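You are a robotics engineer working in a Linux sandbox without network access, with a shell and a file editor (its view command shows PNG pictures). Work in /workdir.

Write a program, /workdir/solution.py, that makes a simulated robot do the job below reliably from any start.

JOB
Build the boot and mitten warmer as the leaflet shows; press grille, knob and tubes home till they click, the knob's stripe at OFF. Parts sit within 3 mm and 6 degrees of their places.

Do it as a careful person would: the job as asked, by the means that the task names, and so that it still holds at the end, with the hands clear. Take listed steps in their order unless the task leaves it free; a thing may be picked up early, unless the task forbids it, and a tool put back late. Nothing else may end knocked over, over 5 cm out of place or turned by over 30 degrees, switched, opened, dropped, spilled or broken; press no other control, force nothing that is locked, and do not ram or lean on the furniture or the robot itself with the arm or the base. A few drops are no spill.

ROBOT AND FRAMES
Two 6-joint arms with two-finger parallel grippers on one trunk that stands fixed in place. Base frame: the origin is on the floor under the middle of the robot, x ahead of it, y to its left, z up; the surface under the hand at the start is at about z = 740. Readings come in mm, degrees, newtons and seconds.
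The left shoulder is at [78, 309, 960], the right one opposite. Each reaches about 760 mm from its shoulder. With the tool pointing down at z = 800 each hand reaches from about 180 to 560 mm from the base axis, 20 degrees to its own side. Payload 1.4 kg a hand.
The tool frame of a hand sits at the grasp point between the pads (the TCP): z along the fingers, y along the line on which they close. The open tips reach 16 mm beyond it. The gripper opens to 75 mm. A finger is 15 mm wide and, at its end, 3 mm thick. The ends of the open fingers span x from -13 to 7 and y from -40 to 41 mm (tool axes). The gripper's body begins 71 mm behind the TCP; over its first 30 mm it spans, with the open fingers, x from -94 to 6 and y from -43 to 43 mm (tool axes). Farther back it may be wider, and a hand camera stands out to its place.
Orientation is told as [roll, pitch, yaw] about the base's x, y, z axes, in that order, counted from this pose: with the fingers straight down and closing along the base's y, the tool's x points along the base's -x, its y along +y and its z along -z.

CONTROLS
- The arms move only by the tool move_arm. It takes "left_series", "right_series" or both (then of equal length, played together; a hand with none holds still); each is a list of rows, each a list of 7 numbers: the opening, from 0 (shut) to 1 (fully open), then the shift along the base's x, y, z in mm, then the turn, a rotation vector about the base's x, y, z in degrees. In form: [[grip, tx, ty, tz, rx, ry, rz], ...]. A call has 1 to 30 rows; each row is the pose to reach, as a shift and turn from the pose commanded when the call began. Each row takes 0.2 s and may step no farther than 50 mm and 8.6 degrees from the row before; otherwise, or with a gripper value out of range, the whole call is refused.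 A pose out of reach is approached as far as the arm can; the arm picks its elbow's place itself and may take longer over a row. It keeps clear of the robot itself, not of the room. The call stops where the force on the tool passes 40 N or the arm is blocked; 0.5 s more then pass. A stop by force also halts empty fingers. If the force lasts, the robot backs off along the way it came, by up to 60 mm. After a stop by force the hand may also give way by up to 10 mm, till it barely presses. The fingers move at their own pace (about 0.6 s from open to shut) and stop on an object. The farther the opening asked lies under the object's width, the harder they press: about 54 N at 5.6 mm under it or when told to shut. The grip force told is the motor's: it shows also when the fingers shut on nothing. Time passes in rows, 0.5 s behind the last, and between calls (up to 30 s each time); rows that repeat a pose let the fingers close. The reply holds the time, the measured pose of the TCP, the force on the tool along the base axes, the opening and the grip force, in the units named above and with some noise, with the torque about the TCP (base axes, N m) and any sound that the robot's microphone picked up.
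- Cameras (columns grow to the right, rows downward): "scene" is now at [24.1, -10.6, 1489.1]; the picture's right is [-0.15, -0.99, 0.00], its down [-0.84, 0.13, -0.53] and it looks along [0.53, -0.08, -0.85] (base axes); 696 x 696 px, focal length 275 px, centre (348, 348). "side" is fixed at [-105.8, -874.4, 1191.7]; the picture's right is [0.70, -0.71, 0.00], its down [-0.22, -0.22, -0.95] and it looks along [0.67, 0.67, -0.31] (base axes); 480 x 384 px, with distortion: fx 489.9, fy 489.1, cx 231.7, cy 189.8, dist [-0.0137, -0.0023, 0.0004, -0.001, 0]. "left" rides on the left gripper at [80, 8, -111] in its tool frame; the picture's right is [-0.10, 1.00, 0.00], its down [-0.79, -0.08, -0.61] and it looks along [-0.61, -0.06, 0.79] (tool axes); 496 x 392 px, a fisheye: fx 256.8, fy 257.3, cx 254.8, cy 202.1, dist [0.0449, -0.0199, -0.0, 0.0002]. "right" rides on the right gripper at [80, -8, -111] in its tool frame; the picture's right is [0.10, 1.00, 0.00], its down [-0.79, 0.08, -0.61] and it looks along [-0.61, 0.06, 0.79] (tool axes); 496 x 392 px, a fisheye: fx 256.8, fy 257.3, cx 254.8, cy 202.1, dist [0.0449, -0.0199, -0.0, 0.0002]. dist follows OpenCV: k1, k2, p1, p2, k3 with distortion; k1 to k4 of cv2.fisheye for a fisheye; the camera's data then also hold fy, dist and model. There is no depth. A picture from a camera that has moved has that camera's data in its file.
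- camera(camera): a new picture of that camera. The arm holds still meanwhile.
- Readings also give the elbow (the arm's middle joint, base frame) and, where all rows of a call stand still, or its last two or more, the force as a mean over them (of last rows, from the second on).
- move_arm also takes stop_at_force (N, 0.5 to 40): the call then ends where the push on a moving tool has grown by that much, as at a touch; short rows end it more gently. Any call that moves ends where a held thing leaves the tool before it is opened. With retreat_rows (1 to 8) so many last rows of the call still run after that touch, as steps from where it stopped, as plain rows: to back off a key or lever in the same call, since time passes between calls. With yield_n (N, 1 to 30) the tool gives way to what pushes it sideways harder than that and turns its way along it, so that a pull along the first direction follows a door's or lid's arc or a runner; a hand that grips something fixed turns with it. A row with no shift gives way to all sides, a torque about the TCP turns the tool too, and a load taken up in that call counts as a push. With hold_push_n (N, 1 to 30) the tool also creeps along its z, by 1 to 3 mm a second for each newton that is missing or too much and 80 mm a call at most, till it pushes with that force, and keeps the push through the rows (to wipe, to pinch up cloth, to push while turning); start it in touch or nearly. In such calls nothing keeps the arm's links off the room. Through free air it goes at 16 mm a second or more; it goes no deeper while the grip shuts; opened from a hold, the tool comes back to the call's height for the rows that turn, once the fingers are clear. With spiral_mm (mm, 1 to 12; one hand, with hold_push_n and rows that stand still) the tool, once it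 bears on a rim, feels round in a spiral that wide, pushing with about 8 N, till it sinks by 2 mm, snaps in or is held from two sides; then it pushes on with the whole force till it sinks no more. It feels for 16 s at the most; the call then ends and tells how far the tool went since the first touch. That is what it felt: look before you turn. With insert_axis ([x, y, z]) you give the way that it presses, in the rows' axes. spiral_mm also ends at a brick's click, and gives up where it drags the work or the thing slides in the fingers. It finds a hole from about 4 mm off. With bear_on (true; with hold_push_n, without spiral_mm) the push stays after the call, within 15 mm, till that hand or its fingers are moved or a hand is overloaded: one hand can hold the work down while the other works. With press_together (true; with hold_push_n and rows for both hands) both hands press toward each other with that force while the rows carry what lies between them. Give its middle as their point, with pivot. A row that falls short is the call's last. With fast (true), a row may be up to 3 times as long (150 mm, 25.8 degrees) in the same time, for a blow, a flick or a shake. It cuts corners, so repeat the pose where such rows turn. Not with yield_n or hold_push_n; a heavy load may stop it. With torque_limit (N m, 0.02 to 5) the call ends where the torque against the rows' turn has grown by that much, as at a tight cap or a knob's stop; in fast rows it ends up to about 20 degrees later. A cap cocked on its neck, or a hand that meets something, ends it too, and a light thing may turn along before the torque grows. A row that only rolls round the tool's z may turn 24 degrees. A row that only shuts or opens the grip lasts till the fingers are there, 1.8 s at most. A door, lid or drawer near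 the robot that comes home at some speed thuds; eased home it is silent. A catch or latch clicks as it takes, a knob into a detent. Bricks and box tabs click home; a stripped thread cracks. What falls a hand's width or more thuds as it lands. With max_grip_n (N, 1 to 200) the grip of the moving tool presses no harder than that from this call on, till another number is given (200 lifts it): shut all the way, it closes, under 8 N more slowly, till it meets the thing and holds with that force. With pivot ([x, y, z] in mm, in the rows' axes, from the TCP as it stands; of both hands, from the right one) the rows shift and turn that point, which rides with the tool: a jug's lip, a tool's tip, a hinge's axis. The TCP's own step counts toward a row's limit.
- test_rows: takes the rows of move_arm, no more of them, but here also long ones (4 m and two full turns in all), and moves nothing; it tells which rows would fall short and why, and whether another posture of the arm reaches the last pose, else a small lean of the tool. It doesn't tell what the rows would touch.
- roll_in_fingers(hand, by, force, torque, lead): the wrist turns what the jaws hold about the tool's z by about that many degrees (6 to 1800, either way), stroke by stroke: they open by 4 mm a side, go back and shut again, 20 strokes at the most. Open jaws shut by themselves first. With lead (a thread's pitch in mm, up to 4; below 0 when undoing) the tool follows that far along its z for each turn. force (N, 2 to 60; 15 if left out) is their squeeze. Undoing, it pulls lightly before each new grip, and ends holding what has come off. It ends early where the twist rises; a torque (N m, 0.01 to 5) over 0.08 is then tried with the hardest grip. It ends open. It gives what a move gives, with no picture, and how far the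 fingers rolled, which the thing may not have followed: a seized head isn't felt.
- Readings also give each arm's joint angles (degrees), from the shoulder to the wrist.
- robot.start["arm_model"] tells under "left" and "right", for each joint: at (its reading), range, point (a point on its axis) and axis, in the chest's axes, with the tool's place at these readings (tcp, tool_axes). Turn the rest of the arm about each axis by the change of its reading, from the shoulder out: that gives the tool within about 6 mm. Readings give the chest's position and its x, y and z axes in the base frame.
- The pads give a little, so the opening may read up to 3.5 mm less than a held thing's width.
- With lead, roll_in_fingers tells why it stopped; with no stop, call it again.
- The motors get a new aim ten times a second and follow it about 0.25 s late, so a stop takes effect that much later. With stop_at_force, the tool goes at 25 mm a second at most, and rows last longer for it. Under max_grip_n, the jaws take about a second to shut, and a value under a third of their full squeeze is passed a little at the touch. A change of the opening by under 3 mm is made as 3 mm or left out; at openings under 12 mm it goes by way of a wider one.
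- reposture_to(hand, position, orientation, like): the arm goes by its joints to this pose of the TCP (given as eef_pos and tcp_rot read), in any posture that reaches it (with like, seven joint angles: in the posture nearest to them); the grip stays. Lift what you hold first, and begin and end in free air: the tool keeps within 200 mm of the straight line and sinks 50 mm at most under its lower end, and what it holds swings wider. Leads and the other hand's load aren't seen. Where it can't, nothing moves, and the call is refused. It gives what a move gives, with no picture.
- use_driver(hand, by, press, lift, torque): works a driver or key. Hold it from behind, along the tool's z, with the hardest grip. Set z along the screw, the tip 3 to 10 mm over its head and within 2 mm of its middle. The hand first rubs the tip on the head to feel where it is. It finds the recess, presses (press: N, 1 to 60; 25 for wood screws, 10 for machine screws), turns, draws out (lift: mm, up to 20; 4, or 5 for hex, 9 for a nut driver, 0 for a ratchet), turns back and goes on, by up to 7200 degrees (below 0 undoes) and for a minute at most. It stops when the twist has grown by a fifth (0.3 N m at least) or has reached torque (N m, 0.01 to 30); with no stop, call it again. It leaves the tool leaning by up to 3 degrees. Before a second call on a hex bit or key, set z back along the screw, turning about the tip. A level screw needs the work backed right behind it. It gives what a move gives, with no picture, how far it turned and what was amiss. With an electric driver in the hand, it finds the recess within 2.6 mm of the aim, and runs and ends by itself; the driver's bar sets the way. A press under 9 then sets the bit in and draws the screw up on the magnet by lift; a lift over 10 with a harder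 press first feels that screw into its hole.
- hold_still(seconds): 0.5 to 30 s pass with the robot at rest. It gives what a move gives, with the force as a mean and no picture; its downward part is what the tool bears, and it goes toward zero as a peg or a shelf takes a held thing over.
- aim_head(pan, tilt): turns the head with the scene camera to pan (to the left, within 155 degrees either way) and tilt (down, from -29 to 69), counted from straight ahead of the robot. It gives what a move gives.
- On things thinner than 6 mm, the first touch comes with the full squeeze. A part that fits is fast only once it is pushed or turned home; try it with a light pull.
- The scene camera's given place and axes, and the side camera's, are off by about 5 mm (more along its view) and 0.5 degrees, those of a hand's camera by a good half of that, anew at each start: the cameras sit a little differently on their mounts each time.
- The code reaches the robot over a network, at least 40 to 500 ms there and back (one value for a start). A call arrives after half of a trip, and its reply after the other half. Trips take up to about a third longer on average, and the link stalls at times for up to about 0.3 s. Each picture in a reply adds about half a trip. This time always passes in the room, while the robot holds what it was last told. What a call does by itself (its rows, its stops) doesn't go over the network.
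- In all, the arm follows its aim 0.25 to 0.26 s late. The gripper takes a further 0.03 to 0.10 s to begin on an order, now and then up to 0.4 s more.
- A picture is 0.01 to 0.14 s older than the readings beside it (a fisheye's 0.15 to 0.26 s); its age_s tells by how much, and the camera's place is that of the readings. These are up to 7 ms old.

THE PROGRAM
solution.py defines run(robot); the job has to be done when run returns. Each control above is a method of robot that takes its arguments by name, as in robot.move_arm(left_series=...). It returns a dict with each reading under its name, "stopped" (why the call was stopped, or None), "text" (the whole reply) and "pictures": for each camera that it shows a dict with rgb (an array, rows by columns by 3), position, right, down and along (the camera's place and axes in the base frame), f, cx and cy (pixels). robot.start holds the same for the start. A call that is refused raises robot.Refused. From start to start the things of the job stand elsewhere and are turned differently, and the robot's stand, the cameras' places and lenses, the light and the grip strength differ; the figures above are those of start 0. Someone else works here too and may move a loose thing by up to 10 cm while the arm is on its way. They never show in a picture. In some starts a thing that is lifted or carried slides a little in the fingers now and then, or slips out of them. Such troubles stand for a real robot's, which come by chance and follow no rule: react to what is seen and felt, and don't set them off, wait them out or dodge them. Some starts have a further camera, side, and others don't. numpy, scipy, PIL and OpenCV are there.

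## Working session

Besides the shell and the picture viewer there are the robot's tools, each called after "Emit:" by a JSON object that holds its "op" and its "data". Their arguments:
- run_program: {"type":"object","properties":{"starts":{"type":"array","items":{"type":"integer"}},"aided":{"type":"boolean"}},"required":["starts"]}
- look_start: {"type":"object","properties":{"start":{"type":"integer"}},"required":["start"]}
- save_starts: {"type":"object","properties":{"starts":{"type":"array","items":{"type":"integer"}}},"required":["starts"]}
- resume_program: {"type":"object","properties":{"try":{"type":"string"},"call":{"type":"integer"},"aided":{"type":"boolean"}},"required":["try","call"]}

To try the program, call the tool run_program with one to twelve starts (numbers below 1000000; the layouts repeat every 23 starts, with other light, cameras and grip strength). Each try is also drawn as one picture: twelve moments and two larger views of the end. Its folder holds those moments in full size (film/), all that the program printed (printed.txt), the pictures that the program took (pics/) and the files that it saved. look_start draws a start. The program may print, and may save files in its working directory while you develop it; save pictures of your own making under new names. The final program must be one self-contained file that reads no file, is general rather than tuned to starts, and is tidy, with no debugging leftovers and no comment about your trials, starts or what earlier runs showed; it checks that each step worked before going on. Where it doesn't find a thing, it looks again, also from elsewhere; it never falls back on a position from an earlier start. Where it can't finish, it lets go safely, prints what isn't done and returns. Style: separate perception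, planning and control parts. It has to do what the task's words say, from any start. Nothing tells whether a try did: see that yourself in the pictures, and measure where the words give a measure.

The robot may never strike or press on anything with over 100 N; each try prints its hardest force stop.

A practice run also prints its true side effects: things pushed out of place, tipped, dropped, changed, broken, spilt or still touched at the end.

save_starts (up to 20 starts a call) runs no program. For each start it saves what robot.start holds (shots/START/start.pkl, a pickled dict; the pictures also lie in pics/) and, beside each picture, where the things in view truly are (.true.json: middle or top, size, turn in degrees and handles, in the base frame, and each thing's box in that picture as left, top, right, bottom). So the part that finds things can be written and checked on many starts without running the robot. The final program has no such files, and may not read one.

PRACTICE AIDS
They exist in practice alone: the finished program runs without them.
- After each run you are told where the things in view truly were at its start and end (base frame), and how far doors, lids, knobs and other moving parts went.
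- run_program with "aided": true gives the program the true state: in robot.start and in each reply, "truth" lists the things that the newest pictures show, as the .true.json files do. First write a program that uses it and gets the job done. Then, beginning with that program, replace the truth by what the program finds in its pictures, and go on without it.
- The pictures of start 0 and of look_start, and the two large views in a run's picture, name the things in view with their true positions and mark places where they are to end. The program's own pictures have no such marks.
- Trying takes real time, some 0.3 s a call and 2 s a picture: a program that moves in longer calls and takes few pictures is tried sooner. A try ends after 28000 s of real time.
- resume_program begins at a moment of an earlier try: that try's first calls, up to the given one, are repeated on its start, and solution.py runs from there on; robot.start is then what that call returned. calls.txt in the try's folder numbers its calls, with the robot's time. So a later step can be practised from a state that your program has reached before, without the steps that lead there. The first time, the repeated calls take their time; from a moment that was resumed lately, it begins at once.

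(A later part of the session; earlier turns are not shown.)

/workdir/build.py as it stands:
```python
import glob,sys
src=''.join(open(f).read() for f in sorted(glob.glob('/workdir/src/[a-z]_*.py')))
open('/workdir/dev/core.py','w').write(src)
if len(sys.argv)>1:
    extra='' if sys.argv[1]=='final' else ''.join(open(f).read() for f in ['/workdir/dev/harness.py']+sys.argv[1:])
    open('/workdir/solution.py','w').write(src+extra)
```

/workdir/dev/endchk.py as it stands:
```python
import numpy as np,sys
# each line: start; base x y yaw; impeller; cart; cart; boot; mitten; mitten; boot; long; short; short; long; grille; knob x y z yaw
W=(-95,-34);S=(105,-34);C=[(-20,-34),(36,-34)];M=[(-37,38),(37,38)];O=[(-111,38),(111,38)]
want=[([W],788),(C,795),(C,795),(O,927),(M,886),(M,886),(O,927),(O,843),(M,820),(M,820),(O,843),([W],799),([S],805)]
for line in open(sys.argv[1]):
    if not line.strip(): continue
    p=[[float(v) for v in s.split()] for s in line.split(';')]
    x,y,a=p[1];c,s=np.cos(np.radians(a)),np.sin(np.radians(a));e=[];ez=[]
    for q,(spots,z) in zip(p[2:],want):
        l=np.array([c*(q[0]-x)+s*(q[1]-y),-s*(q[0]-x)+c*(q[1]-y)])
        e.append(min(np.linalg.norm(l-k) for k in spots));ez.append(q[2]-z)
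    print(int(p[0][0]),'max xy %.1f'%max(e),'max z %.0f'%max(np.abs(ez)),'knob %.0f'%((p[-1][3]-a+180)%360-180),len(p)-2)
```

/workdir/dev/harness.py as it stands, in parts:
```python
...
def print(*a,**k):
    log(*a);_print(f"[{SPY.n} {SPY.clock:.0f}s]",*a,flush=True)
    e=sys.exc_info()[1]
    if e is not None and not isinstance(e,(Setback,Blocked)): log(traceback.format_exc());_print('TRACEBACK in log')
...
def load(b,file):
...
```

Emit:
{"op": "run_program", "data": {"starts": [713,714,715,716,717,718,719,720,721,722,723,735]}}

```text
start 713: the program ran to its end; ended at 839 s after 448 calls; force stops 0; side effects: none; picture: runs/053_start713/film.png
truly, at the start (base frame, mm): blower base middle [537.0, -80.0, 773.0], turned -90.0 degrees; fan impeller middle [357.0, -56.0, 753.0], turned -165.0 degrees; charcoal cartridge middle [405.0, -191.0, 760.0], turned -70.0 degrees; charcoal cartridge middle [385.0, -381.0, 760.0], turned -78.0 degrees; boot nozzle middle [626.0, -543.0, 774.0], turned 49.0 degrees; mitten nozzle middle [348.0, -170.0, 779.0], turned 169.0 degrees; mitten nozzle middle [363.0, -309.0, 779.0], turned -132.0 degrees; boot nozzle middle [656.0, -292.0, 774.0], turned 177.0 degrees; long air tube middle [454.0, 302.0, 756.0], turned 141.0 degrees; short air tube middle [499.0, 181.0, 756.0], turned 0.0 degrees; short air tube middle [616.0, 149.0, 762.0], turned -134.0 degrees; long air tube middle [624.0, 281.0, 763.0], turned -64.0 degrees; fan grille middle [373.0, 263.0, 750.0], turned 155.0 degrees; timer knob middle [422.0, -127.0, 749.0], turned 101.0 degrees; nozzle rack middle [550.0, -370.0, 749.0], turned -90.0 degrees; tube board middle [552.0, 275.0, 753.0], turned -89.0 degrees
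truly, at the end (base frame, mm): blower base middle [537.0, -80.0, 773.0], turned -90.0 degrees; fan impeller middle [503.0, 15.0, 788.0], turned 67.0 degrees; charcoal cartridge middle [503.0, -60.0, 795.0], turned -153.0 degrees; charcoal cartridge middle [503.0, -116.0, 795.0], turned -55.0 degrees; boot nozzle middle [575.0, 31.0, 927.0], turned 132.0 degrees; mitten nozzle middle [575.0, -116.0, 886.0], turned 87.0 degrees; mitten nozzle middle [575.0, -42.0, 886.0], turned 160.0 degrees; boot nozzle middle [576.0, -190.0, 927.0], turned 147.0 degrees; long air tube middle [575.0, 31.0, 843.0], turned 15.0 degrees; short air tube middle [575.0, -117.0, 820.0], turned 170.0 degrees; short air tube middle [575.0, -43.0, 820.0], turned 106.0 degrees; long air tube middle [575.0, -191.0, 843.0], turned 166.0 degrees; fan grille middle [503.0, 15.0, 799.0], turned -146.0 degrees; timer knob middle [503.0, -185.0, 805.0], turned -89.0 degrees
The warmer is built.

start 714: the program ran to its end; ended at 976 s after 463 calls; force stops 0; side effects: none; picture: runs/053_start714/film.png
truly, at the start (base frame, mm): blower base middle [430.0, 30.0, 773.0], turned -92.0 degrees; fan impeller middle [343.0, 259.0, 753.0], turned -88.0 degrees; charcoal cartridge middle [283.0, 69.0, 760.0], turned 166.0 degrees; charcoal cartridge middle [373.0, -385.0, 760.0], turned 162.0 degrees; boot nozzle middle [262.0, -109.0, 774.0], turned 38.0 degrees; mitten nozzle middle [333.0, -251.0, 779.0], turned -37.0 degrees; mitten nozzle middle [627.0, -382.0, 779.0], turned 115.0 degrees; boot nozzle middle [259.0, -14.0, 774.0], turned 123.0 degrees; long air tube middle [398.0, 431.0, 756.0], turned -26.0 degrees; short air tube middle [539.0, 299.0, 756.0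], turned 174.0 degrees; short air tube middle [563.0, 238.0, 756.0], turned 127.0 degrees; long air tube middle [591.0, 359.0, 756.0], turned 36.0 degrees; fan grille middle [328.0, 378.0, 750.0], turned 100.0 degrees; timer knob middle [276.0, -346.0, 749.0], turned -165.0 degrees; nozzle rack middle [450.0, -270.0, 749.0], turned -90.0 degrees; tube board middle [495.0, 368.0, 753.0], turned -97.0 degrees
truly, at the end (base frame, mm): blower base middle [430.0, 30.0, 773.0], turned -93.0 degrees; fan impeller middle [400.0, 127.0, 788.0], turned 69.0 degrees; charcoal cartridge middle [396.0, 51.0, 795.0], turned -24.0 degrees; charcoal cartridge middle [394.0, -4.0, 795.0], turned 24.0 degrees; boot nozzle middle [463.0, -83.0, 927.0], turned 28.0 degrees; mitten nozzle middle [466.0, -9.0, 886.0], turned 103.0 degrees; mitten nozzle middle [469.0, 65.0, 886.0], turned 136.0 degrees; boot nozzle middle [473.0, 139.0, 927.0], turned -119.0 degrees; long air tube middle [463.0, -83.0, 843.0], turned -108.0 degrees; short air tube middle [469.0, 65.0, 820.0], turned -26.0 degrees; short air tube middle [466.0, -9.0, 820.0], turned 25.0 degrees; long air tube middle [472.0, 139.0, 843.0], turned -25.0 degrees; fan grille middle [400.0, 126.0, 799.0], turned 172.0 degrees; timer knob middle [391.0, -74.0, 805.0], turned -93.0 degrees; tube board middle [495.0, 368.0, 753.0], turned -97.0 degrees; nozzle rack middle [450.0, -270.0, 749.0], turned -90.0 degrees
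The warmer is built.

start 715: the program ran to its end; ended at 1032 s after 482 calls; force stops 0; side effects: none; picture: runs/053_start715/film.png
truly, at the start (base frame, mm): blower base middle [504.0, -13.0, 773.0], turned 168.0 degrees; fan impeller middle [439.0, 158.0, 753.0], turned -172.0 degrees; charcoal cartridge middle [359.0, -154.0, 760.0], turned -6.0 degrees; charcoal cartridge middle [282.0, -91.0, 760.0], turned -115.0 degrees; boot nozzle middle [671.0, -284.0, 774.0], turned 39.0 degrees; mitten nozzle middle [366.0, -315.0, 779.0], turned -125.0 degrees; mitten nozzle middle [588.0, -373.0, 779.0], turned -121.0 degrees; boot nozzle middle [350.0, -244.0, 774.0], turned -83.0 degrees; long air tube middle [581.0, 445.0, 765.0], turned -124.0 degrees; short air tube middle [473.0, 408.0, 768.0], turned 100.0 degrees; short air tube middle [401.0, 256.0, 756.0], turned -167.0 degrees; long air tube middle [592.0, 381.0, 762.0], turned -102.0 degrees; fan grille middle [357.0, 253.0, 750.0], turned 88.0 degrees; timer knob middle [415.0, -246.0, 749.0], turned 47.0 degrees; tube board middle [502.0, 412.0, 753.0], turned -116.0 degrees; nozzle rack middle [500.0, -270.0, 749.0], turned -90.0 degrees
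truly, at the end (base frame, mm): blower base middle [503.0, -13.0, 773.0], turned 168.0 degrees; fan impeller middle [604.0, 1.0, 788.0], turned 152.0 degrees; charcoal cartridge middle [530.0, 16.0, 795.0], turned 5.0 degrees; charcoal cartridge middle [475.0, 28.0, 795.0], turned -126.0 degrees; boot nozzle middle [604.0, -74.0, 927.0], turned 35.0 degrees; mitten nozzle middle [460.0, -43.0, 886.0], turned -87.0 degrees; mitten nozzle middle [532.0, -58.0, 886.0], turned -53.0 degrees; boot nozzle middle [387.0, -27.0, 927.0], turned -117.0 degrees; long air tube middle [387.0, -27.0, 843.0], turned -19.0 degrees; short air tube middle [532.0, -58.0, 820.0], turned -147.0 degrees; short air tube middle [459.0, -42.0, 820.0], turned -153.0 degrees; long air tube middle [604.0, -73.0, 843.0], turned 176.0 degrees; fan grille middle [603.0, 1.0, 799.0], turned 54.0 degrees; timer knob middle [408.0, 42.0, 805.0], turned 168.0 degrees; tube board middle [502.0, 412.0, 753.0], turned -116.0 degrees
The warmer is built.

start 716: the program ran to its end; ended at 960 s after 470 calls; force stops 0; side effects: none; picture: runs/053_start716/film.png
truly, at the start (base frame, mm): blower base middle [480.0, 46.0, 773.0], turned -134.0 degrees; fan impeller middle [302.0, 459.0, 753.0], turned 24.0 degrees; charcoal cartridge middle [275.0, -119.0, 760.0], turned -154.0 degrees; charcoal cartridge middle [345.0, -268.0, 760.0], turned -127.0 degrees; boot nozzle middle [602.0, -358.0, 774.0], turned 168.0 degrees; mitten nozzle middle [281.0, -200.0, 779.0], turned 159.0 degrees; mitten nozzle middle [411.0, -451.0, 779.0], turned -42.0 degrees; boot nozzle middle [278.0, -21.0, 774.0], turned -23.0 degrees; long air tube middle [582.0, 641.0, 756.0], turned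 65.0 degrees; short air tube middle [626.0, 377.0, 756.0], turned -51.0 degrees; short air tube middle [470.0, 298.0, 756.0], turned 74.0 degrees; long air tube middle [554.0, 451.0, 768.0], turned 92.0 degrees; fan grille middle [300.0, 275.0, 750.0], turned -98.0 degrees; timer knob middle [322.0, -344.0, 749.0], turned 116.0 degrees; nozzle rack middle [450.0, -270.0, 749.0], turned -90.0 degrees; tube board middle [540.0, 381.0, 753.0], turned -75.0 degrees
truly, at the end (base frame, mm): blower base middle [480.0, 46.0, 773.0], turned -134.0 degrees; fan impeller middle [521.0, 139.0, 788.0], turned 174.0 degrees; charcoal cartridge middle [469.0, 84.0, 795.0], turned -175.0 degrees; charcoal cartridge middle [430.0, 44.0, 795.0], turned 114.0 degrees; boot nozzle middle [431.0, -60.0, 927.0], turned 166.0 degrees; mitten nozzle middle [533.0, 46.0, 886.0], turned -118.0 degrees; mitten nozzle middle [482.0, -7.0, 886.0], turned -25.0 degrees; boot nozzle middle [584.0, 100.0, 927.0], turned 106.0 degrees; long air tube middle [431.0, -60.0, 843.0], turned -62.0 degrees; short air tube middle [482.0, -7.0, 820.0], turned 114.0 degrees; short air tube middle [533.0, 47.0, 820.0], turned -171.0 degrees; long air tube middle [584.0, 100.0, 843.0], turned 4.0 degrees; fan grille middle [521.0, 138.0, 799.0], turned 61.0 degrees; timer knob middle [383.0, -6.0, 805.0], turned -134.0 degrees; nozzle rack middle [450.0, -270.0, 749.0], turned -90.0 degrees; tube board middle [539.0, 381.0, 753.0], turned -75.0 degrees
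The warmer is built.

start 717: the program ran to its end; ended at 1064 s after 475 calls; force stops 0; side effects: none; picture: runs/053_start717/film.png
truly, at the start (base frame, mm): blower base middle [462.0, 6.0, 773.0], turned -180.0 degrees; fan impeller middle [487.0, 168.0, 753.0], turned 16.0 degrees; charcoal cartridge middle [390.0, -241.0, 760.0], turned 68.0 degrees; charcoal cartridge middle [376.0, -386.0, 760.0], turned 98.0 degrees; boot nozzle middle [506.0, -213.0, 780.0], turned 27.0 degrees; mitten nozzle middle [276.0, -208.0, 779.0], turned -160.0 degrees; mitten nozzle middle [531.0, -135.0, 779.0], turned 103.0 degrees; boot nozzle middle [334.0, -137.0, 774.0], turned 4.0 degrees; long air tube middle [480.0, 506.0, 756.0], turned -19.0 degrees; short air tube middle [569.0, 303.0, 762.0], turned 25.0 degrees; short air tube middle [420.0, 318.0, 756.0], turned 135.0 degrees; long air tube middle [506.0, 412.0, 768.0], turned 96.0 degrees; fan grille middle [329.0, 333.0, 750.0], turned 178.0 degrees; timer knob middle [378.0, -438.0, 749.0], turned 88.0 degrees; tube board middle [519.0, 352.0, 753.0], turned -108.0 degrees; nozzle rack middle [503.0, -312.0, 749.0], turned -92.0 degrees
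truly, at the end (base frame, mm): blower base middle [462.0, 6.0, 773.0], turned -180.0 degrees; charcoal cartridge middle [482.0, 40.0, 795.0], turned 136.0 degrees; charcoal cartridge middle [427.0, 40.0, 795.0], turned 8.0 degrees; boot nozzle middle [574.0, -31.0, 927.0], turned -9.0 degrees; mitten nozzle middle [426.0, -31.0, 886.0], turned 80.0 degrees; mitten nozzle middle [499.0, -32.0, 886.0], turned 125.0 degrees; boot nozzle middle [352.0, -32.0, 927.0], turned 147.0 degrees; long air tube middle [352.0, -32.0, 843.0], turned -14.0 degrees; short air tube middle [426.0, -32.0, 820.0], turned 169.0 degrees; short air tube middle [500.0, -32.0, 820.0], turned -9.0 degrees; long air tube middle [574.0, -31.0, 843.0], turned 155.0 degrees; fan grille middle [557.0, 41.0, 799.0], turned -122.0 degrees; timer knob middle [357.0, 40.0, 805.0], turned -179.0 degrees; tube board middle [519.0, 352.0, 753.0], turned -108.0 degrees; nozzle rack middle [502.0, -312.0, 749.0], turned -92.0 degrees
Setback: the knob is not as expected.
The warmer is built.

start 718: the program ran to its end; ended at 836 s after 445 calls; force stops 0; side effects: none; picture: runs/053_start718/film.png
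truly, at the start (base frame, mm): blower base middle [541.0, -23.0, 773.0], turned -89.0 degrees; fan impeller middle [369.0, 67.0, 753.0], turned 130.0 degrees; charcoal cartridge middle [687.0, -409.0, 760.0], turned 20.0 degrees; charcoal cartridge middle [427.0, -431.0, 760.0], turned 15.0 degrees; boot nozzle middle [652.0, -321.0, 774.0], turned -61.0 degrees; mitten nozzle middle [408.0, -146.0, 779.0], turned 52.0 degrees; mitten nozzle middle [425.0, -537.0, 779.0], turned -114.0 degrees; boot nozzle middle [419.0, -369.0, 774.0], turned 106.0 degrees; long air tube middle [563.0, 499.0, 756.0], turned -87.0 degrees; short air tube middle [407.0, 278.0, 756.0], turned -136.0 degrees; short air tube middle [578.0, 192.0, 768.0], turned -15.0 degrees; long air tube middle [595.0, 324.0, 765.0], turned 119.0 degrees; fan grille middle [408.0, 346.0, 750.0], turned -17.0 degrees; timer knob middle [511.0, -512.0, 749.0], turned -10.0 degrees; nozzle rack middle [550.0, -320.0, 749.0], turned -90.0 degrees; tube board middle [544.0, 297.0, 753.0], turned -89.0 degrees
truly, at the end (base frame, mm): blower base middle [541.0, -23.0, 773.0], turned -89.0 degrees; fan impeller middle [506.0, 71.0, 788.0], turned -12.0 degrees; charcoal cartridge middle [507.0, -4.0, 795.0], turned 111.0 degrees; charcoal cartridge middle [508.0, -60.0, 795.0], turned -119.0 degrees; boot nozzle middle [577.0, 88.0, 927.0], turned -37.0 degrees; mitten nozzle middle [578.0, 15.0, 886.0], turned 108.0 degrees; mitten nozzle middle [580.0, -59.0, 886.0], turned -23.0 degrees; boot nozzle middle [582.0, -133.0, 927.0], turned 160.0 degrees; long air tube middle [577.0, 89.0, 843.0], turned 8.0 degrees; short air tube middle [578.0, 15.0, 820.0], turned 0.0 degrees; short air tube middle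 [580.0, -59.0, 820.0], turned -161.0 degrees; long air tube middle [581.0, -133.0, 843.0], turned 164.0 degrees; fan grille middle [505.0, 71.0, 799.0], turned -38.0 degrees; timer knob middle [509.0, -129.0, 805.0], turned -88.0 degrees
The warmer is built.

start 719: the program ran to its end; ended at 1080 s after 472 calls; force stops 0; side effects: none; picture: runs/053_start719/film.png
truly, at the start (base frame, mm): blower base middle [419.0, -81.0, 773.0], turned -90.0 degrees; fan impeller middle [279.0, -217.0, 753.0], turned 117.0 degrees; charcoal cartridge middle [472.0, -594.0, 760.0], turned -54.0 degrees; charcoal cartridge middle [579.0, -432.0, 760.0], turned 67.0 degrees; boot nozzle middle [630.0, -291.0, 774.0], turned 106.0 degrees; mitten nozzle middle [336.0, -299.0, 779.0], turned 20.0 degrees; mitten nozzle middle [410.0, -613.0, 779.0], turned -111.0 degrees; boot nozzle middle [393.0, -456.0, 774.0], turned -144.0 degrees; long air tube middle [469.0, 398.0, 763.0], turned -111.0 degrees; short air tube middle [479.0, 274.0, 756.0], turned 144.0 degrees; short air tube middle [516.0, 209.0, 756.0], turned 16.0 degrees; long air tube middle [559.0, 355.0, 768.0], turned 113.0 degrees; fan grille middle [410.0, 267.0, 750.0], turned 89.0 degrees; timer knob middle [417.0, -332.0, 749.0], turned -103.0 degrees; nozzle rack middle [500.0, -420.0, 749.0], turned -90.0 degrees; tube board middle [586.0, 288.0, 753.0], turned -69.0 degrees
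truly, at the end (base frame, mm): blower base middle [450.0, -19.0, 773.0], turned -90.0 degrees; fan impeller middle [416.0, 77.0, 788.0], turned 172.0 degrees; charcoal cartridge middle [416.0, -54.0, 795.0], turned 8.0 degrees; charcoal cartridge middle [416.0, 1.0, 795.0], turned 172.0 degrees; boot nozzle middle [488.0, 93.0, 927.0], turned 121.0 degrees; mitten nozzle middle [488.0, -56.0, 886.0], turned 59.0 degrees; mitten nozzle middle [488.0, 18.0, 886.0], turned 10.0 degrees; boot nozzle middle [488.0, -130.0, 927.0], turned -144.0 degrees; long air tube middle [488.0, 92.0, 843.0], turned -29.0 degrees; short air tube middle [488.0, -56.0, 820.0], turned 58.0 degrees; short air tube middle [488.0, 18.0, 820.0], turned 135.0 degrees; long air tube middle [488.0, -130.0, 843.0], turned -165.0 degrees; fan grille middle [416.0, 77.0, 799.0], turned -166.0 degrees; timer knob middle [416.0, -123.0, 805.0], turned -88.0 degrees; nozzle rack middle [500.0, -420.0, 749.0], turned -90.0 degrees
The warmer is built.

start 720: the program ran to its end; ended at 919 s after 450 calls; force stops 0; side effects: none; picture: runs/053_start720/film.png
truly, at the start (base frame, mm): blower base middle [363.0, 36.0, 773.0], turned -94.0 degrees; fan impeller middle [629.0, 388.0, 753.0], turned -40.0 degrees; charcoal cartridge middle [540.0, -9.0, 760.0], turned -88.0 degrees; charcoal cartridge middle [659.0, -117.0, 760.0], turned -150.0 degrees; boot nozzle middle [601.0, -21.0, 774.0], turned 102.0 degrees; mitten nozzle middle [502.0, 61.0, 779.0], turned 139.0 degrees; mitten nozzle middle [584.0, -426.0, 779.0], turned 8.0 degrees; boot nozzle middle [370.0, -174.0, 774.0], turned -141.0 degrees; long air tube middle [518.0, 591.0, 762.0], turned 10.0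 degrees; short air tube middle [427.0, 394.0, 756.0], turned -176.0 degrees; short air tube middle [421.0, 303.0, 756.0], turned 163.0 degrees; long air tube middle [429.0, 535.0, 756.0], turned 166.0 degrees; fan grille middle [341.0, 368.0, 750.0], turned 40.0 degrees; timer knob middle [401.0, -293.0, 749.0], turned -119.0 degrees; tube board middle [504.0, 400.0, 753.0], turned -88.0 degrees; nozzle rack middle [500.0, -220.0, 749.0], turned -90.0 degrees
truly, at the end (base frame, mm): blower base middle [363.0, 36.0, 773.0], turned -94.0 degrees; fan impeller middle [336.0, 133.0, 788.0], turned -7.0 degrees; charcoal cartridge middle [326.0, 3.0, 795.0], turned -174.0 degrees; charcoal cartridge middle [330.0, 58.0, 795.0], turned -58.0 degrees; boot nozzle middle [408.0, 144.0, 927.0], turned 54.0 degrees; mitten nozzle middle [404.0, 70.0, 886.0], turned -173.0 degrees; mitten nozzle middle [398.0, -3.0, 886.0], turned 12.0 degrees; boot nozzle middle [393.0, -78.0, 927.0], turned 5.0 degrees; long air tube middle [393.0, -78.0, 843.0], turned 121.0 degrees; short air tube middle [403.0, 70.0, 820.0], turned 102.0 degrees; short air tube middle [398.0, -4.0, 820.0], turned -132.0 degrees; long air tube middle [408.0, 144.0, 843.0], turned -43.0 degrees; fan grille middle [335.0, 133.0, 799.0], turned 171.0 degrees; timer knob middle [322.0, -67.0, 805.0], turned -94.0 degrees; tube board middle [504.0, 400.0, 753.0], turned -88.0 degrees
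The warmer is built.

start 721: the program ran to its end; ended at 867 s after 444 calls; force stops 0; side effects: none; picture: runs/053_start721/film.png
truly, at the start (base frame, mm): blower base middle [452.0, 88.0, 773.0], turned -90.0 degrees; fan impeller middle [608.0, 94.0, 753.0], turned -100.0 degrees; charcoal cartridge middle [432.0, -323.0, 760.0], turned 108.0 degrees; charcoal cartridge middle [422.0, -239.0, 760.0], turned 42.0 degrees; boot nozzle middle [313.0, -284.0, 774.0], turned 102.0 degrees; mitten nozzle middle [596.0, 21.0, 779.0], turned 140.0 degrees; mitten nozzle middle [308.0, -62.0, 779.0], turned -169.0 degrees; boot nozzle middle [378.0, -105.0, 774.0], turned 102.0 degrees; long air tube middle [591.0, 527.0, 768.0], turned 99.0 degrees; short air tube middle [387.0, 408.0, 756.0], turned -54.0 degrees; short air tube middle [429.0, 347.0, 756.0], turned -21.0 degrees; long air tube middle [615.0, 470.0, 764.0], turned 102.0 degrees; fan grille middle [303.0, 410.0, 750.0], turned -157.0 degrees; timer knob middle [334.0, 8.0, 749.0], turned -79.0 degrees; nozzle rack middle [500.0, -220.0, 749.0], turned -90.0 degrees; tube board middle [544.0, 455.0, 753.0], turned -102.0 degrees
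truly, at the end (base frame, mm): blower base middle [452.0, 88.0, 773.0], turned -90.0 degrees; fan impeller middle [418.0, 183.0, 788.0], turned -38.0 degrees; charcoal cartridge middle [418.0, 107.0, 795.0], turned -169.0 degrees; charcoal cartridge middle [419.0, 52.0, 795.0], turned -137.0 degrees; boot nozzle middle [491.0, -22.0, 927.0], turned 95.0 degrees; mitten nozzle middle [490.0, 51.0, 886.0], turned 171.0 degrees; mitten nozzle middle [490.0, 126.0, 886.0], turned 170.0 degrees; boot nozzle middle [489.0, 199.0, 927.0], turned -137.0 degrees; long air tube middle [491.0, -23.0, 843.0], turned 138.0 degrees; short air tube middle [490.0, 51.0, 820.0], turned 136.0 degrees; short air tube middle [490.0, 125.0, 820.0], turned -15.0 degrees; long air tube middle [490.0, 199.0, 843.0], turned -8.0 degrees; fan grille middle [418.0, 183.0, 799.0], turned -21.0 degrees; timer knob middle [419.0, -17.0, 805.0], turned -90.0 degrees; tube board middle [544.0, 456.0, 753.0], turned -102.0 degrees
The warmer is built.

start 722: the program ran to its end; ended at 1192 s after 516 calls; force stops 0; side effects: none; picture: runs/053_start722/film.png
truly, at the start (base frame, mm): blower base middle [547.0, -76.0, 773.0], turned -93.0 degrees; fan impeller middle [408.0, -107.0, 753.0], turned -18.0 degrees; charcoal cartridge middle [722.0, -227.0, 760.0], turned -108.0 degrees; charcoal cartridge middle [450.0, -487.0, 760.0], turned -6.0 degrees; boot nozzle middle [474.0, -382.0, 774.0], turned -150.0 degrees; mitten nozzle middle [453.0, -292.0, 779.0], turned 48.0 degrees; mitten nozzle middle [386.0, -396.0, 779.0], turned -75.0 degrees; boot nozzle middle [794.0, -370.0, 774.0], turned 26.0 degrees; long air tube middle [495.0, 311.0, 756.0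], turned 23.0 degrees; short air tube middle [538.0, 194.0, 763.0], turned -74.0 degrees; short air tube middle [513.0, 132.0, 756.0], turned 54.0 degrees; long air tube middle [617.0, 302.0, 768.0], turned 63.0 degrees; fan grille middle [411.0, 195.0, 750.0], turned -44.0 degrees; timer knob middle [460.0, -540.0, 749.0], turned 45.0 degrees; tube board middle [600.0, 245.0, 753.0], turned -94.0 degrees
truly, at the end (base frame, mm): blower base middle [547.0, -76.0, 773.0], turned -93.0 degrees; fan impeller middle [517.0, 21.0, 788.0], turned 47.0 degrees; charcoal cartridge middle [513.0, -55.0, 795.0], turned -149.0 degrees; charcoal cartridge middle [511.0, -110.0, 795.0], turned -106.0 degrees; boot nozzle middle [579.0, -189.0, 927.0], turned -160.0 degrees; mitten nozzle middle [587.0, -41.0, 886.0], turned 38.0 degrees; mitten nozzle middle [583.0, -115.0, 886.0], turned -92.0 degrees; boot nozzle middle [590.0, 33.0, 927.0], turned 2.0 degrees; long air tube middle [591.0, 33.0, 843.0], turned -134.0 degrees; short air tube middle [587.0, -41.0, 820.0], turned 19.0 degrees; short air tube middle [583.0, -115.0, 820.0], turned 172.0 degrees; long air tube middle [579.0, -189.0, 843.0], turned -171.0 degrees; fan grille middle [518.0, 21.0, 799.0], turned 88.0 degrees; timer knob middle [507.0, -179.0, 805.0], turned -94.0 degrees
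Setback: something is in the fingers' way.
The warmer is built.

start 723: the program ran to its end; ended at 874 s after 421 calls; force stops 0; side effects: none; picture: runs/053_start723/film.png
truly, at the start (base frame, mm): blower base middle [492.0, 24.0, 773.0], turned -95.0 degrees; fan impeller middle [306.0, 186.0, 753.0], turned -75.0 degrees; charcoal cartridge middle [278.0, -106.0, 760.0], turned 21.0 degrees; charcoal cartridge middle [651.0, -178.0, 760.0], turned 119.0 degrees; boot nozzle middle [411.0, -456.0, 774.0], turned 74.0 degrees; mitten nozzle middle [403.0, -206.0, 779.0], turned 88.0 degrees; mitten nozzle middle [318.0, -34.0, 779.0], turned -140.0 degrees; boot nozzle middle [391.0, -380.0, 774.0], turned -125.0 degrees; long air tube middle [418.0, 558.0, 756.0], turned -144.0 degrees; short air tube middle [557.0, 348.0, 756.0], turned 99.0 degrees; short air tube middle [422.0, 282.0, 764.0], turned -62.0 degrees; long air tube middle [410.0, 385.0, 764.0], turned -107.0 degrees; fan grille middle [380.0, 457.0, 750.0], turned 70.0 degrees; timer knob middle [337.0, -266.0, 749.0], turned 98.0 degrees; tube board middle [474.0, 369.0, 753.0], turned -86.0 degrees; nozzle rack middle [500.0, -320.0, 749.0], turned -90.0 degrees
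truly, at the end (base frame, mm): blower base middle [492.0, 24.0, 773.0], turned -95.0 degrees; fan impeller middle [466.0, 121.0, 788.0], turned -88.0 degrees; charcoal cartridge middle [455.0, -9.0, 795.0], turned 2.0 degrees; charcoal cartridge middle [460.0, 46.0, 795.0], turned -172.0 degrees; boot nozzle middle [539.0, 131.0, 927.0], turned 122.0 degrees; mitten nozzle middle [527.0, -16.0, 886.0], turned 76.0 degrees; mitten nozzle middle [533.0, 57.0, 886.0], turned -150.0 degrees; boot nozzle middle [521.0, -90.0, 927.0], turned -100.0 degrees; long air tube middle [521.0, -90.0, 843.0], turned 70.0 degrees; short air tube middle [527.0, -16.0, 820.0], turned 56.0 degrees; short air tube middle [533.0, 58.0, 820.0], turned 136.0 degrees; long air tube middle [539.0, 131.0, 843.0], turned -7.0 degrees; fan grille middle [466.0, 121.0, 799.0], turned -174.0 degrees; timer knob middle [449.0, -78.0, 805.0], turned -95.0 degrees; tube board middle [474.0, 369.0, 753.0], turned -86.0 degrees
The warmer is built.

start 735: the program ran to its end; ended at 1039 s after 483 calls; force stops 0; side effects: none; picture: runs/053_start735/film.png
truly, at the start (base frame, mm): blower base middle [442.0, 68.0, 773.0], turned -20.0 degrees; fan impeller middle [297.0, 317.0, 753.0], turned 179.0 degrees; charcoal cartridge middle [267.0, -143.0, 760.0], turned 87.0 degrees; charcoal cartridge middle [544.0, -392.0, 760.0], turned -95.0 degrees; boot nozzle middle [537.0, -286.0, 774.0], turned -174.0 degrees; mitten nozzle middle [332.0, -326.0, 779.0], turned 100.0 degrees; mitten nozzle middle [362.0, -480.0, 779.0], turned -151.0 degrees; boot nozzle middle [306.0, -226.0, 774.0], turned 24.0 degrees; long air tube middle [526.0, 495.0, 756.0], turned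 58.0 degrees; short air tube middle [344.0, 274.0, 756.0], turned 18.0 degrees; short air tube middle [555.0, 277.0, 763.0], turned -132.0 degrees; long air tube middle [564.0, 433.0, 763.0], turned -114.0 degrees; fan grille middle [286.0, 441.0, 750.0], turned -28.0 degrees; timer knob middle [475.0, -88.0, 749.0], turned -88.0 degrees; nozzle rack middle [450.0, -270.0, 749.0], turned -90.0 degrees; tube board middle [495.0, 336.0, 753.0], turned -88.0 degrees
truly, at the end (base frame, mm): blower base middle [442.0, 68.0, 773.0], turned -20.0 degrees; fan impeller middle [341.0, 70.0, 788.0], turned 63.0 degrees; charcoal cartridge middle [412.0, 43.0, 795.0], turned -68.0 degrees; charcoal cartridge middle [464.0, 25.0, 795.0], turned 177.0 degrees; boot nozzle middle [559.0, 65.0, 927.0], turned -172.0 degrees; mitten nozzle middle [490.0, 91.0, 886.0], turned 109.0 degrees; mitten nozzle middle [421.0, 117.0, 886.0], turned -97.0 degrees; boot nozzle middle [351.0, 143.0, 927.0], turned 24.0 degrees; long air tube middle [559.0, 65.0, 843.0], turned 3.0 degrees; short air tube middle [421.0, 117.0, 820.0], turned -3.0 degrees; short air tube middle [490.0, 91.0, 820.0], turned 148.0 degrees; long air tube middle [352.0, 143.0, 843.0], turned 141.0 degrees; fan grille middle [341.0, 70.0, 799.0], turned 79.0 degrees; timer knob middle [529.0, 0.0, 805.0], turned -21.0 degrees; nozzle rack middle [450.0, -270.0, 749.0], turned -90.0 degrees; tube board middle [495.0, 336.0, 753.0], turned -88.0 degrees
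The warmer is built.
```

```bash
cd /workdir/dev; cat > e053.txt <<'E'
713;537 -80 -90;503 15 788;503 -60 795;503 -116 795;575 31 927;575 -116 886;575 -42 886;576 -190 927;575 31 843;575 -117 820;575 -43 820;575 -191 843;503 15 799;503 -185 805 -89
714;430 30 -93;400 127 788;396 51 795;394 -4 795;463 -83 927;466 -9 886;469 65 886;473 139 927;463 -83 843;469 65 820;466 -9 820;472 139 843;400 126 799;391 -74 805 -93
715;503 -13 168;604 1 788;530 16 795;475 28 795;604 -74 927;460 -43 886;532 -58 886;387 -27 927;387 -27 843;532 -58 820;459 -42 820;604 -73 843;603 1 799;408 42 805 168
716;480 46 -134;521 139 788;469 84 795;430 44 795;431 -60 927;533 46 886;482 -7 886;584 100 927;431 -60 843;482 -7 820;533 47 820;584 100 843;521 138 799;383 -6 805 -134
717;462 6 -180;557 41 788;482 40 795;427 40 795;574 -31 927;426 -31 886;499 -32 886;352 -32 927;352 -32 843;426 -32 820;500 -32 820;574 -31 843;557 41 799;357 40 805 -179
718;541 -23 -89;506 71 788;507 -4 795;508 -60 795;577 88 927;578 15 886;580 -59 886;582 -133 927;577 89 843;578 15 820;580 -59 820;581 -133 843;505 71 799;509 -129 805 -88
719;450 -19 -90;416 77 788;416 -54 795;416 1 795;488 93 927;488 -56 886;488 18 886;488 -130 927;488 92 843;488 -56 820;488 18 820;488 -130 843;416 77 799;416 -123 805 -88
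720;363 36 -94;336 133 788;326 3 795;330 58 795;408 144 927;404 70 886;398 -3 886;393 -78 927;393 -78 843;403 70 820;398 -4 820;408 144 843;335 133 799;322 -67 805 -94
721;452 88 -90;418 183 788;418 107 795;419 52 795;491 -22 927;490 51 886;490 126 886;489 199 927;491 -23 843;490 51 820;490 125 820;490 199 843;418 183 799;419 -17 805 -90
722;547 -76 -93;517 21 788;513 -55 795;511 -110 795;579 -189 927;587 -41 886;583 -115 886;590 33 927;591 33 843;587 -41 820;583 -115 820;579 -189 843;518 21 799;507 -179 805 -94
723;492 24 -95;466 121 788;455 -9 795;460 46 795;539 131 927;527 -16 886;533 57 886;521 -90 927;521 -90 843;527 -16 820;533 58 820;539 131 843;466 121 799;449 -78 805 -95
735;442 68 -20;341 70 788;412 43 795;464 25 795;559 65 927;490 91 886;421 117 886;351 143 927;559 65 843;421 117 820;490 91 820;352 143 843;341 70 799;529 0 805 -21
E
python endchk.py e053.txt; echo "(717: impeller not listed; its line is a placeholder)"; ls ../runs/053_start717/pics | head -40; ls ../runs/053_start719/pics | head -30; ls ../runs/053_start719/film
```

```text
713 max xy 1.4 max z 0 knob 1 13
714 max xy 1.8 max z 0 knob 0 13
715 max xy 1.2 max z 0 knob 0 13
716 max xy 1.2 max z 0 knob 0 13
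717 max xy 1.4 max z 0 knob 1 13
718 max xy 1.1 max z 0 knob 1 13
719 max xy 1.0 max z 0 knob 2 13
720 max xy 0.8 max z 0 knob 0 13
721 max xy 1.4 max z 0 knob 0 13
722 max xy 1.3 max z 0 knob -1 13
723 max xy 0.9 max z 0 knob 0 13
735 max xy 1.9 max z 0 knob -1 13
(717: impeller not listed; its line is a placeholder)
000_left.json
000_left.png
000_right.json
000_right.png
000_scene.json
000_scene.png
000_side.json
000_side.png
003_scene.json
003_scene.png
007_left.json
007_left.png
011_left.json
011_left.png
015_left.json
015_left.png
019_left.json
019_left.png
023_left.json
023_left.png
027_left.json
027_left.png
032_left.json
032_left.png
038_left.json
038_left.png
044_left.json
044_left.png
054_left.json
054_left.png
057_scene.json
057_scene.png
061_left.json
061_left.png
066_left.json
066_left.png
072_left.json
072_left.png
077_left.json
077_left.png
000_left.json
000_left.png
000_right.json
000_right.png
000_scene.json
000_scene.png
000_side.json
000_side.png
003_scene.json
003_scene.png
007_right.json
007_right.png
011_right.json
011_right.png
015_right.json
015_right.png
020_right.json
020_right.png
024_right.json
024_right.png
028_right.json
028_right.png
033_right.json
033_right.png
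039_right.json
039_right.png
045_right.json
045_right.png
055_right.json
055_right.png
00_0s.png
01_69s.png
02_114s.png
03_175s.png
04_256s.png
05_354s.png
06_512s.png
07_646s.png
08_756s.png
09_879s.png
10_968s.png
11_1080s.png
```

View /workdir/runs/053_start719/film.png

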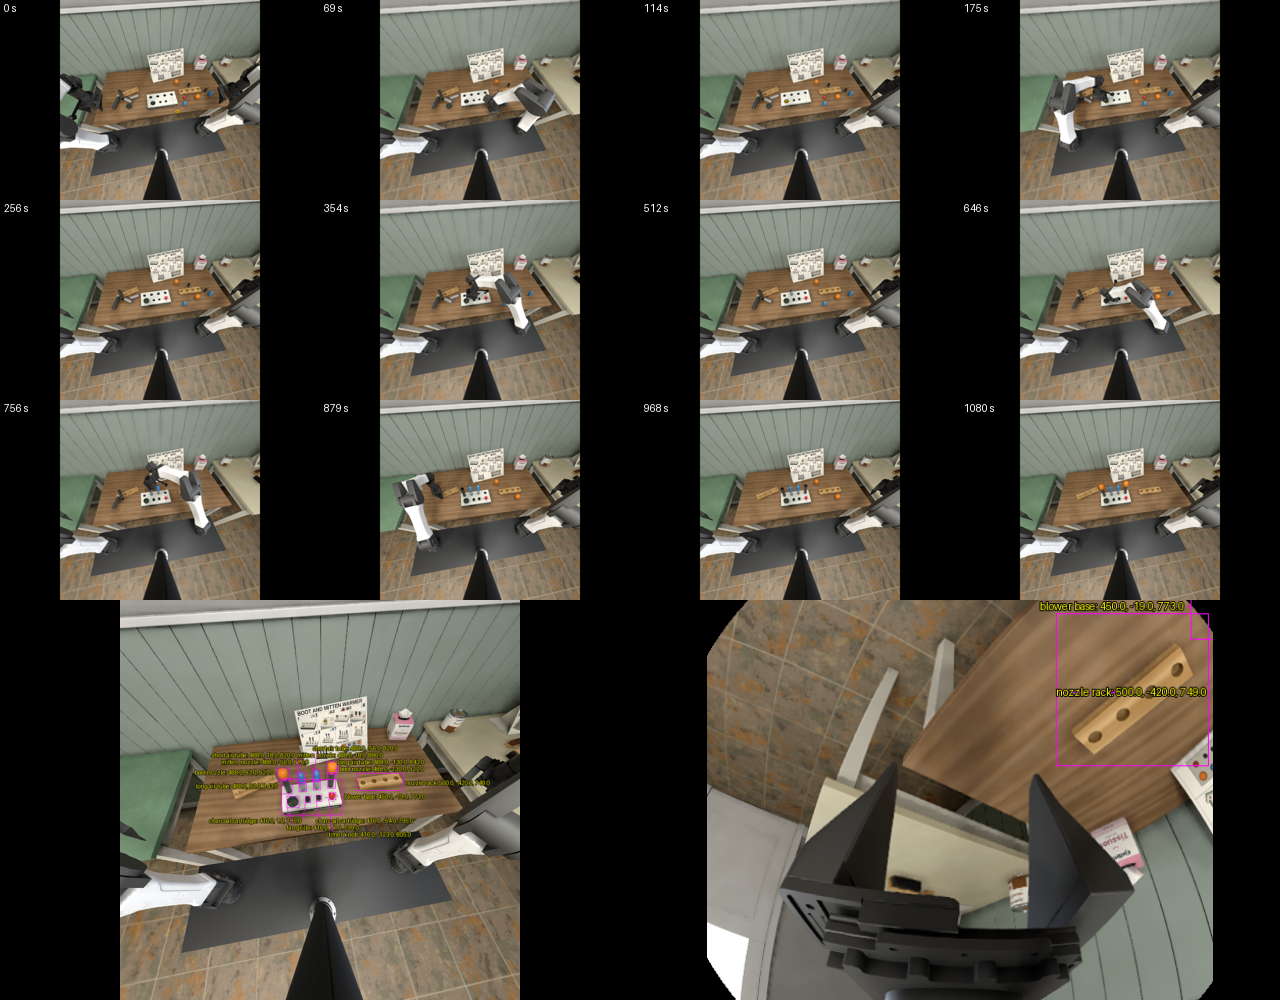

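```bash
cd /workdir; python - <<'E'
import cv2,numpy as np,json
def im(p,rot=True):
    i=cv2.imread(p); i=i[::-1,::-1] if rot else i
    i=cv2.resize(i,(420,332)); cv2.putText(i,p.split('/')[1][-3:]+' '+p.split('/')[-1],(5,18),0,0.55,(0,255,255),2); return i
a=[im(f'runs/053_start719/pics/{n}_right.png') for n in ('007','011','015','020','024','028')]
b=[im(f'runs/053_start717/pics/{n}_left.png') for n in ('054','072','077')]
cv2.imwrite('view/a.png',np.vstack([np.hstack(a[:3]),np.hstack(a[3:]),np.hstack(b)]))
for n in ('007','011','015','020','024','028'):
    print(n,json.load(open(f'runs/053_start719/pics/{n}_right.json'))['position'])
E
ls runs/053_start717/pics | grep png | sed -n 18,30p; head -30 runs/053_start719/calls.txt
```

```text
007 [334.2, -176.7, 1016.4]
011 [264.7, -144.6, 1082.4]
015 [310.3, -83.0, 1022.0]
020 [502.5, -166.1, 1025.3]
024 [321.8, -368.6, 941.7]
028 [233.8, -283.9, 1006.3]
066_left.png
072_left.png
077_left.png
087_left.png
090_scene.png
093_right.png
097_right.png
100_right.png
104_right.png
107_right.png
111_right.png
115_right.png
118_scene.png
1 2.4 s move_arm
2 4.9 s move_arm
3 5.3 s camera
4 20.3 s move_arm
5 21.7 s hold_still
6 22.1 s camera
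7 27.1 s move_arm
8 28.5 s hold_still
9 28.9 s camera
10 36.2 s move_arm
11 37.6 s hold_still
12 38.0 s camera
13 45.9 s move_arm
14 47.4 s move_arm
15 48.8 s hold_still
16 49.2 s camera
17 56.3 s move_arm
18 57.7 s hold_still
19 58.1 s camera
20 61.5 s move_arm
21 62.9 s hold_still
22 63.4 s camera
23 68.9 s move_arm
24 71.0 s move_arm
25 72.4 s hold_still
26 72.8 s camera
27 76.6 s move_arm
28 78.0 s move_arm
29 80.1 s move_arm
30 81.5 s hold_still
```

View /workdir/view/a.png

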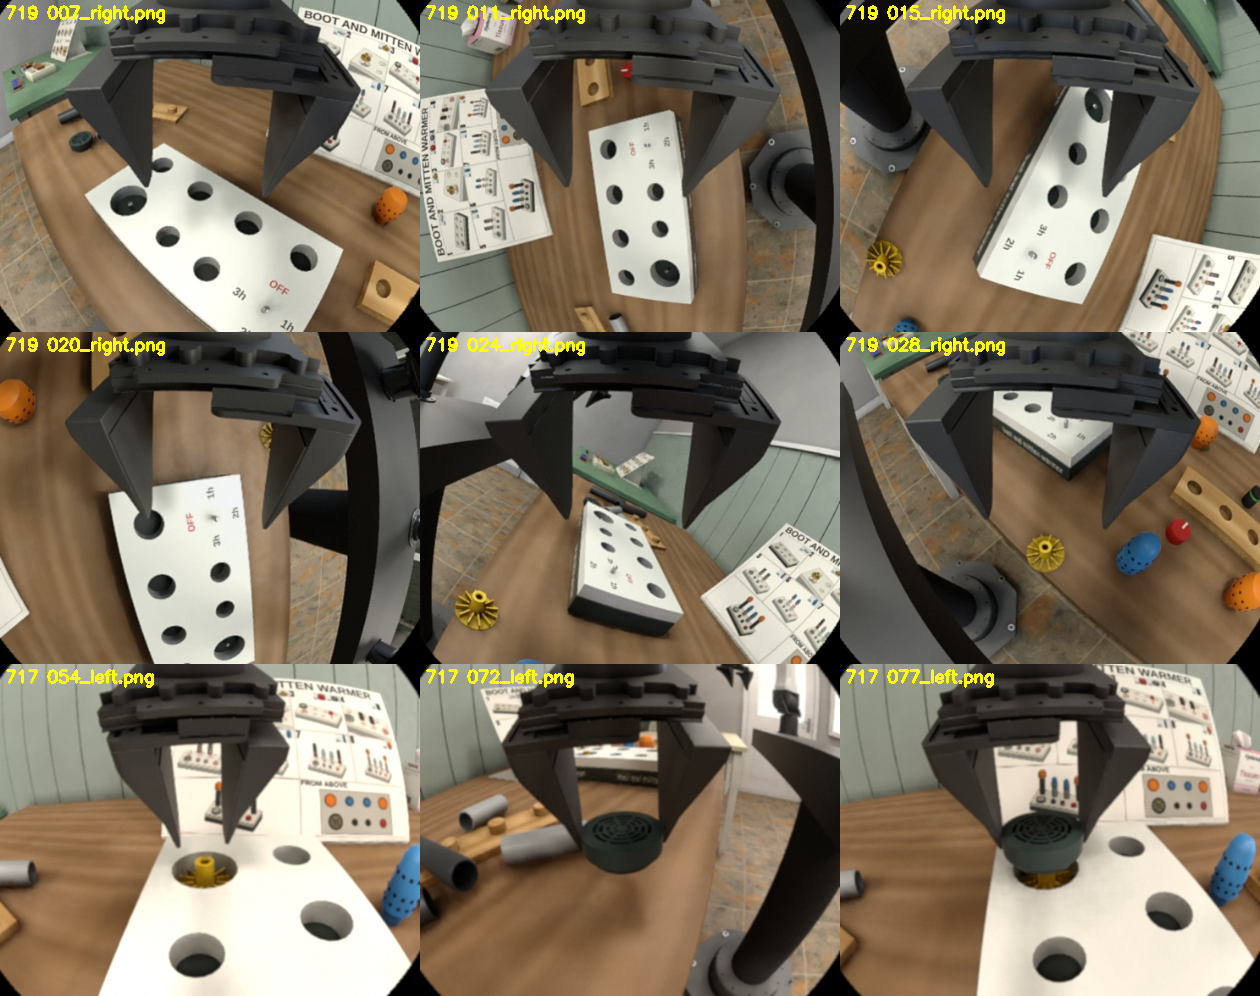

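```bash
cd /workdir; cp -r src dev/src_052
python build.py dev/full.py
```

```text
(no output)
```

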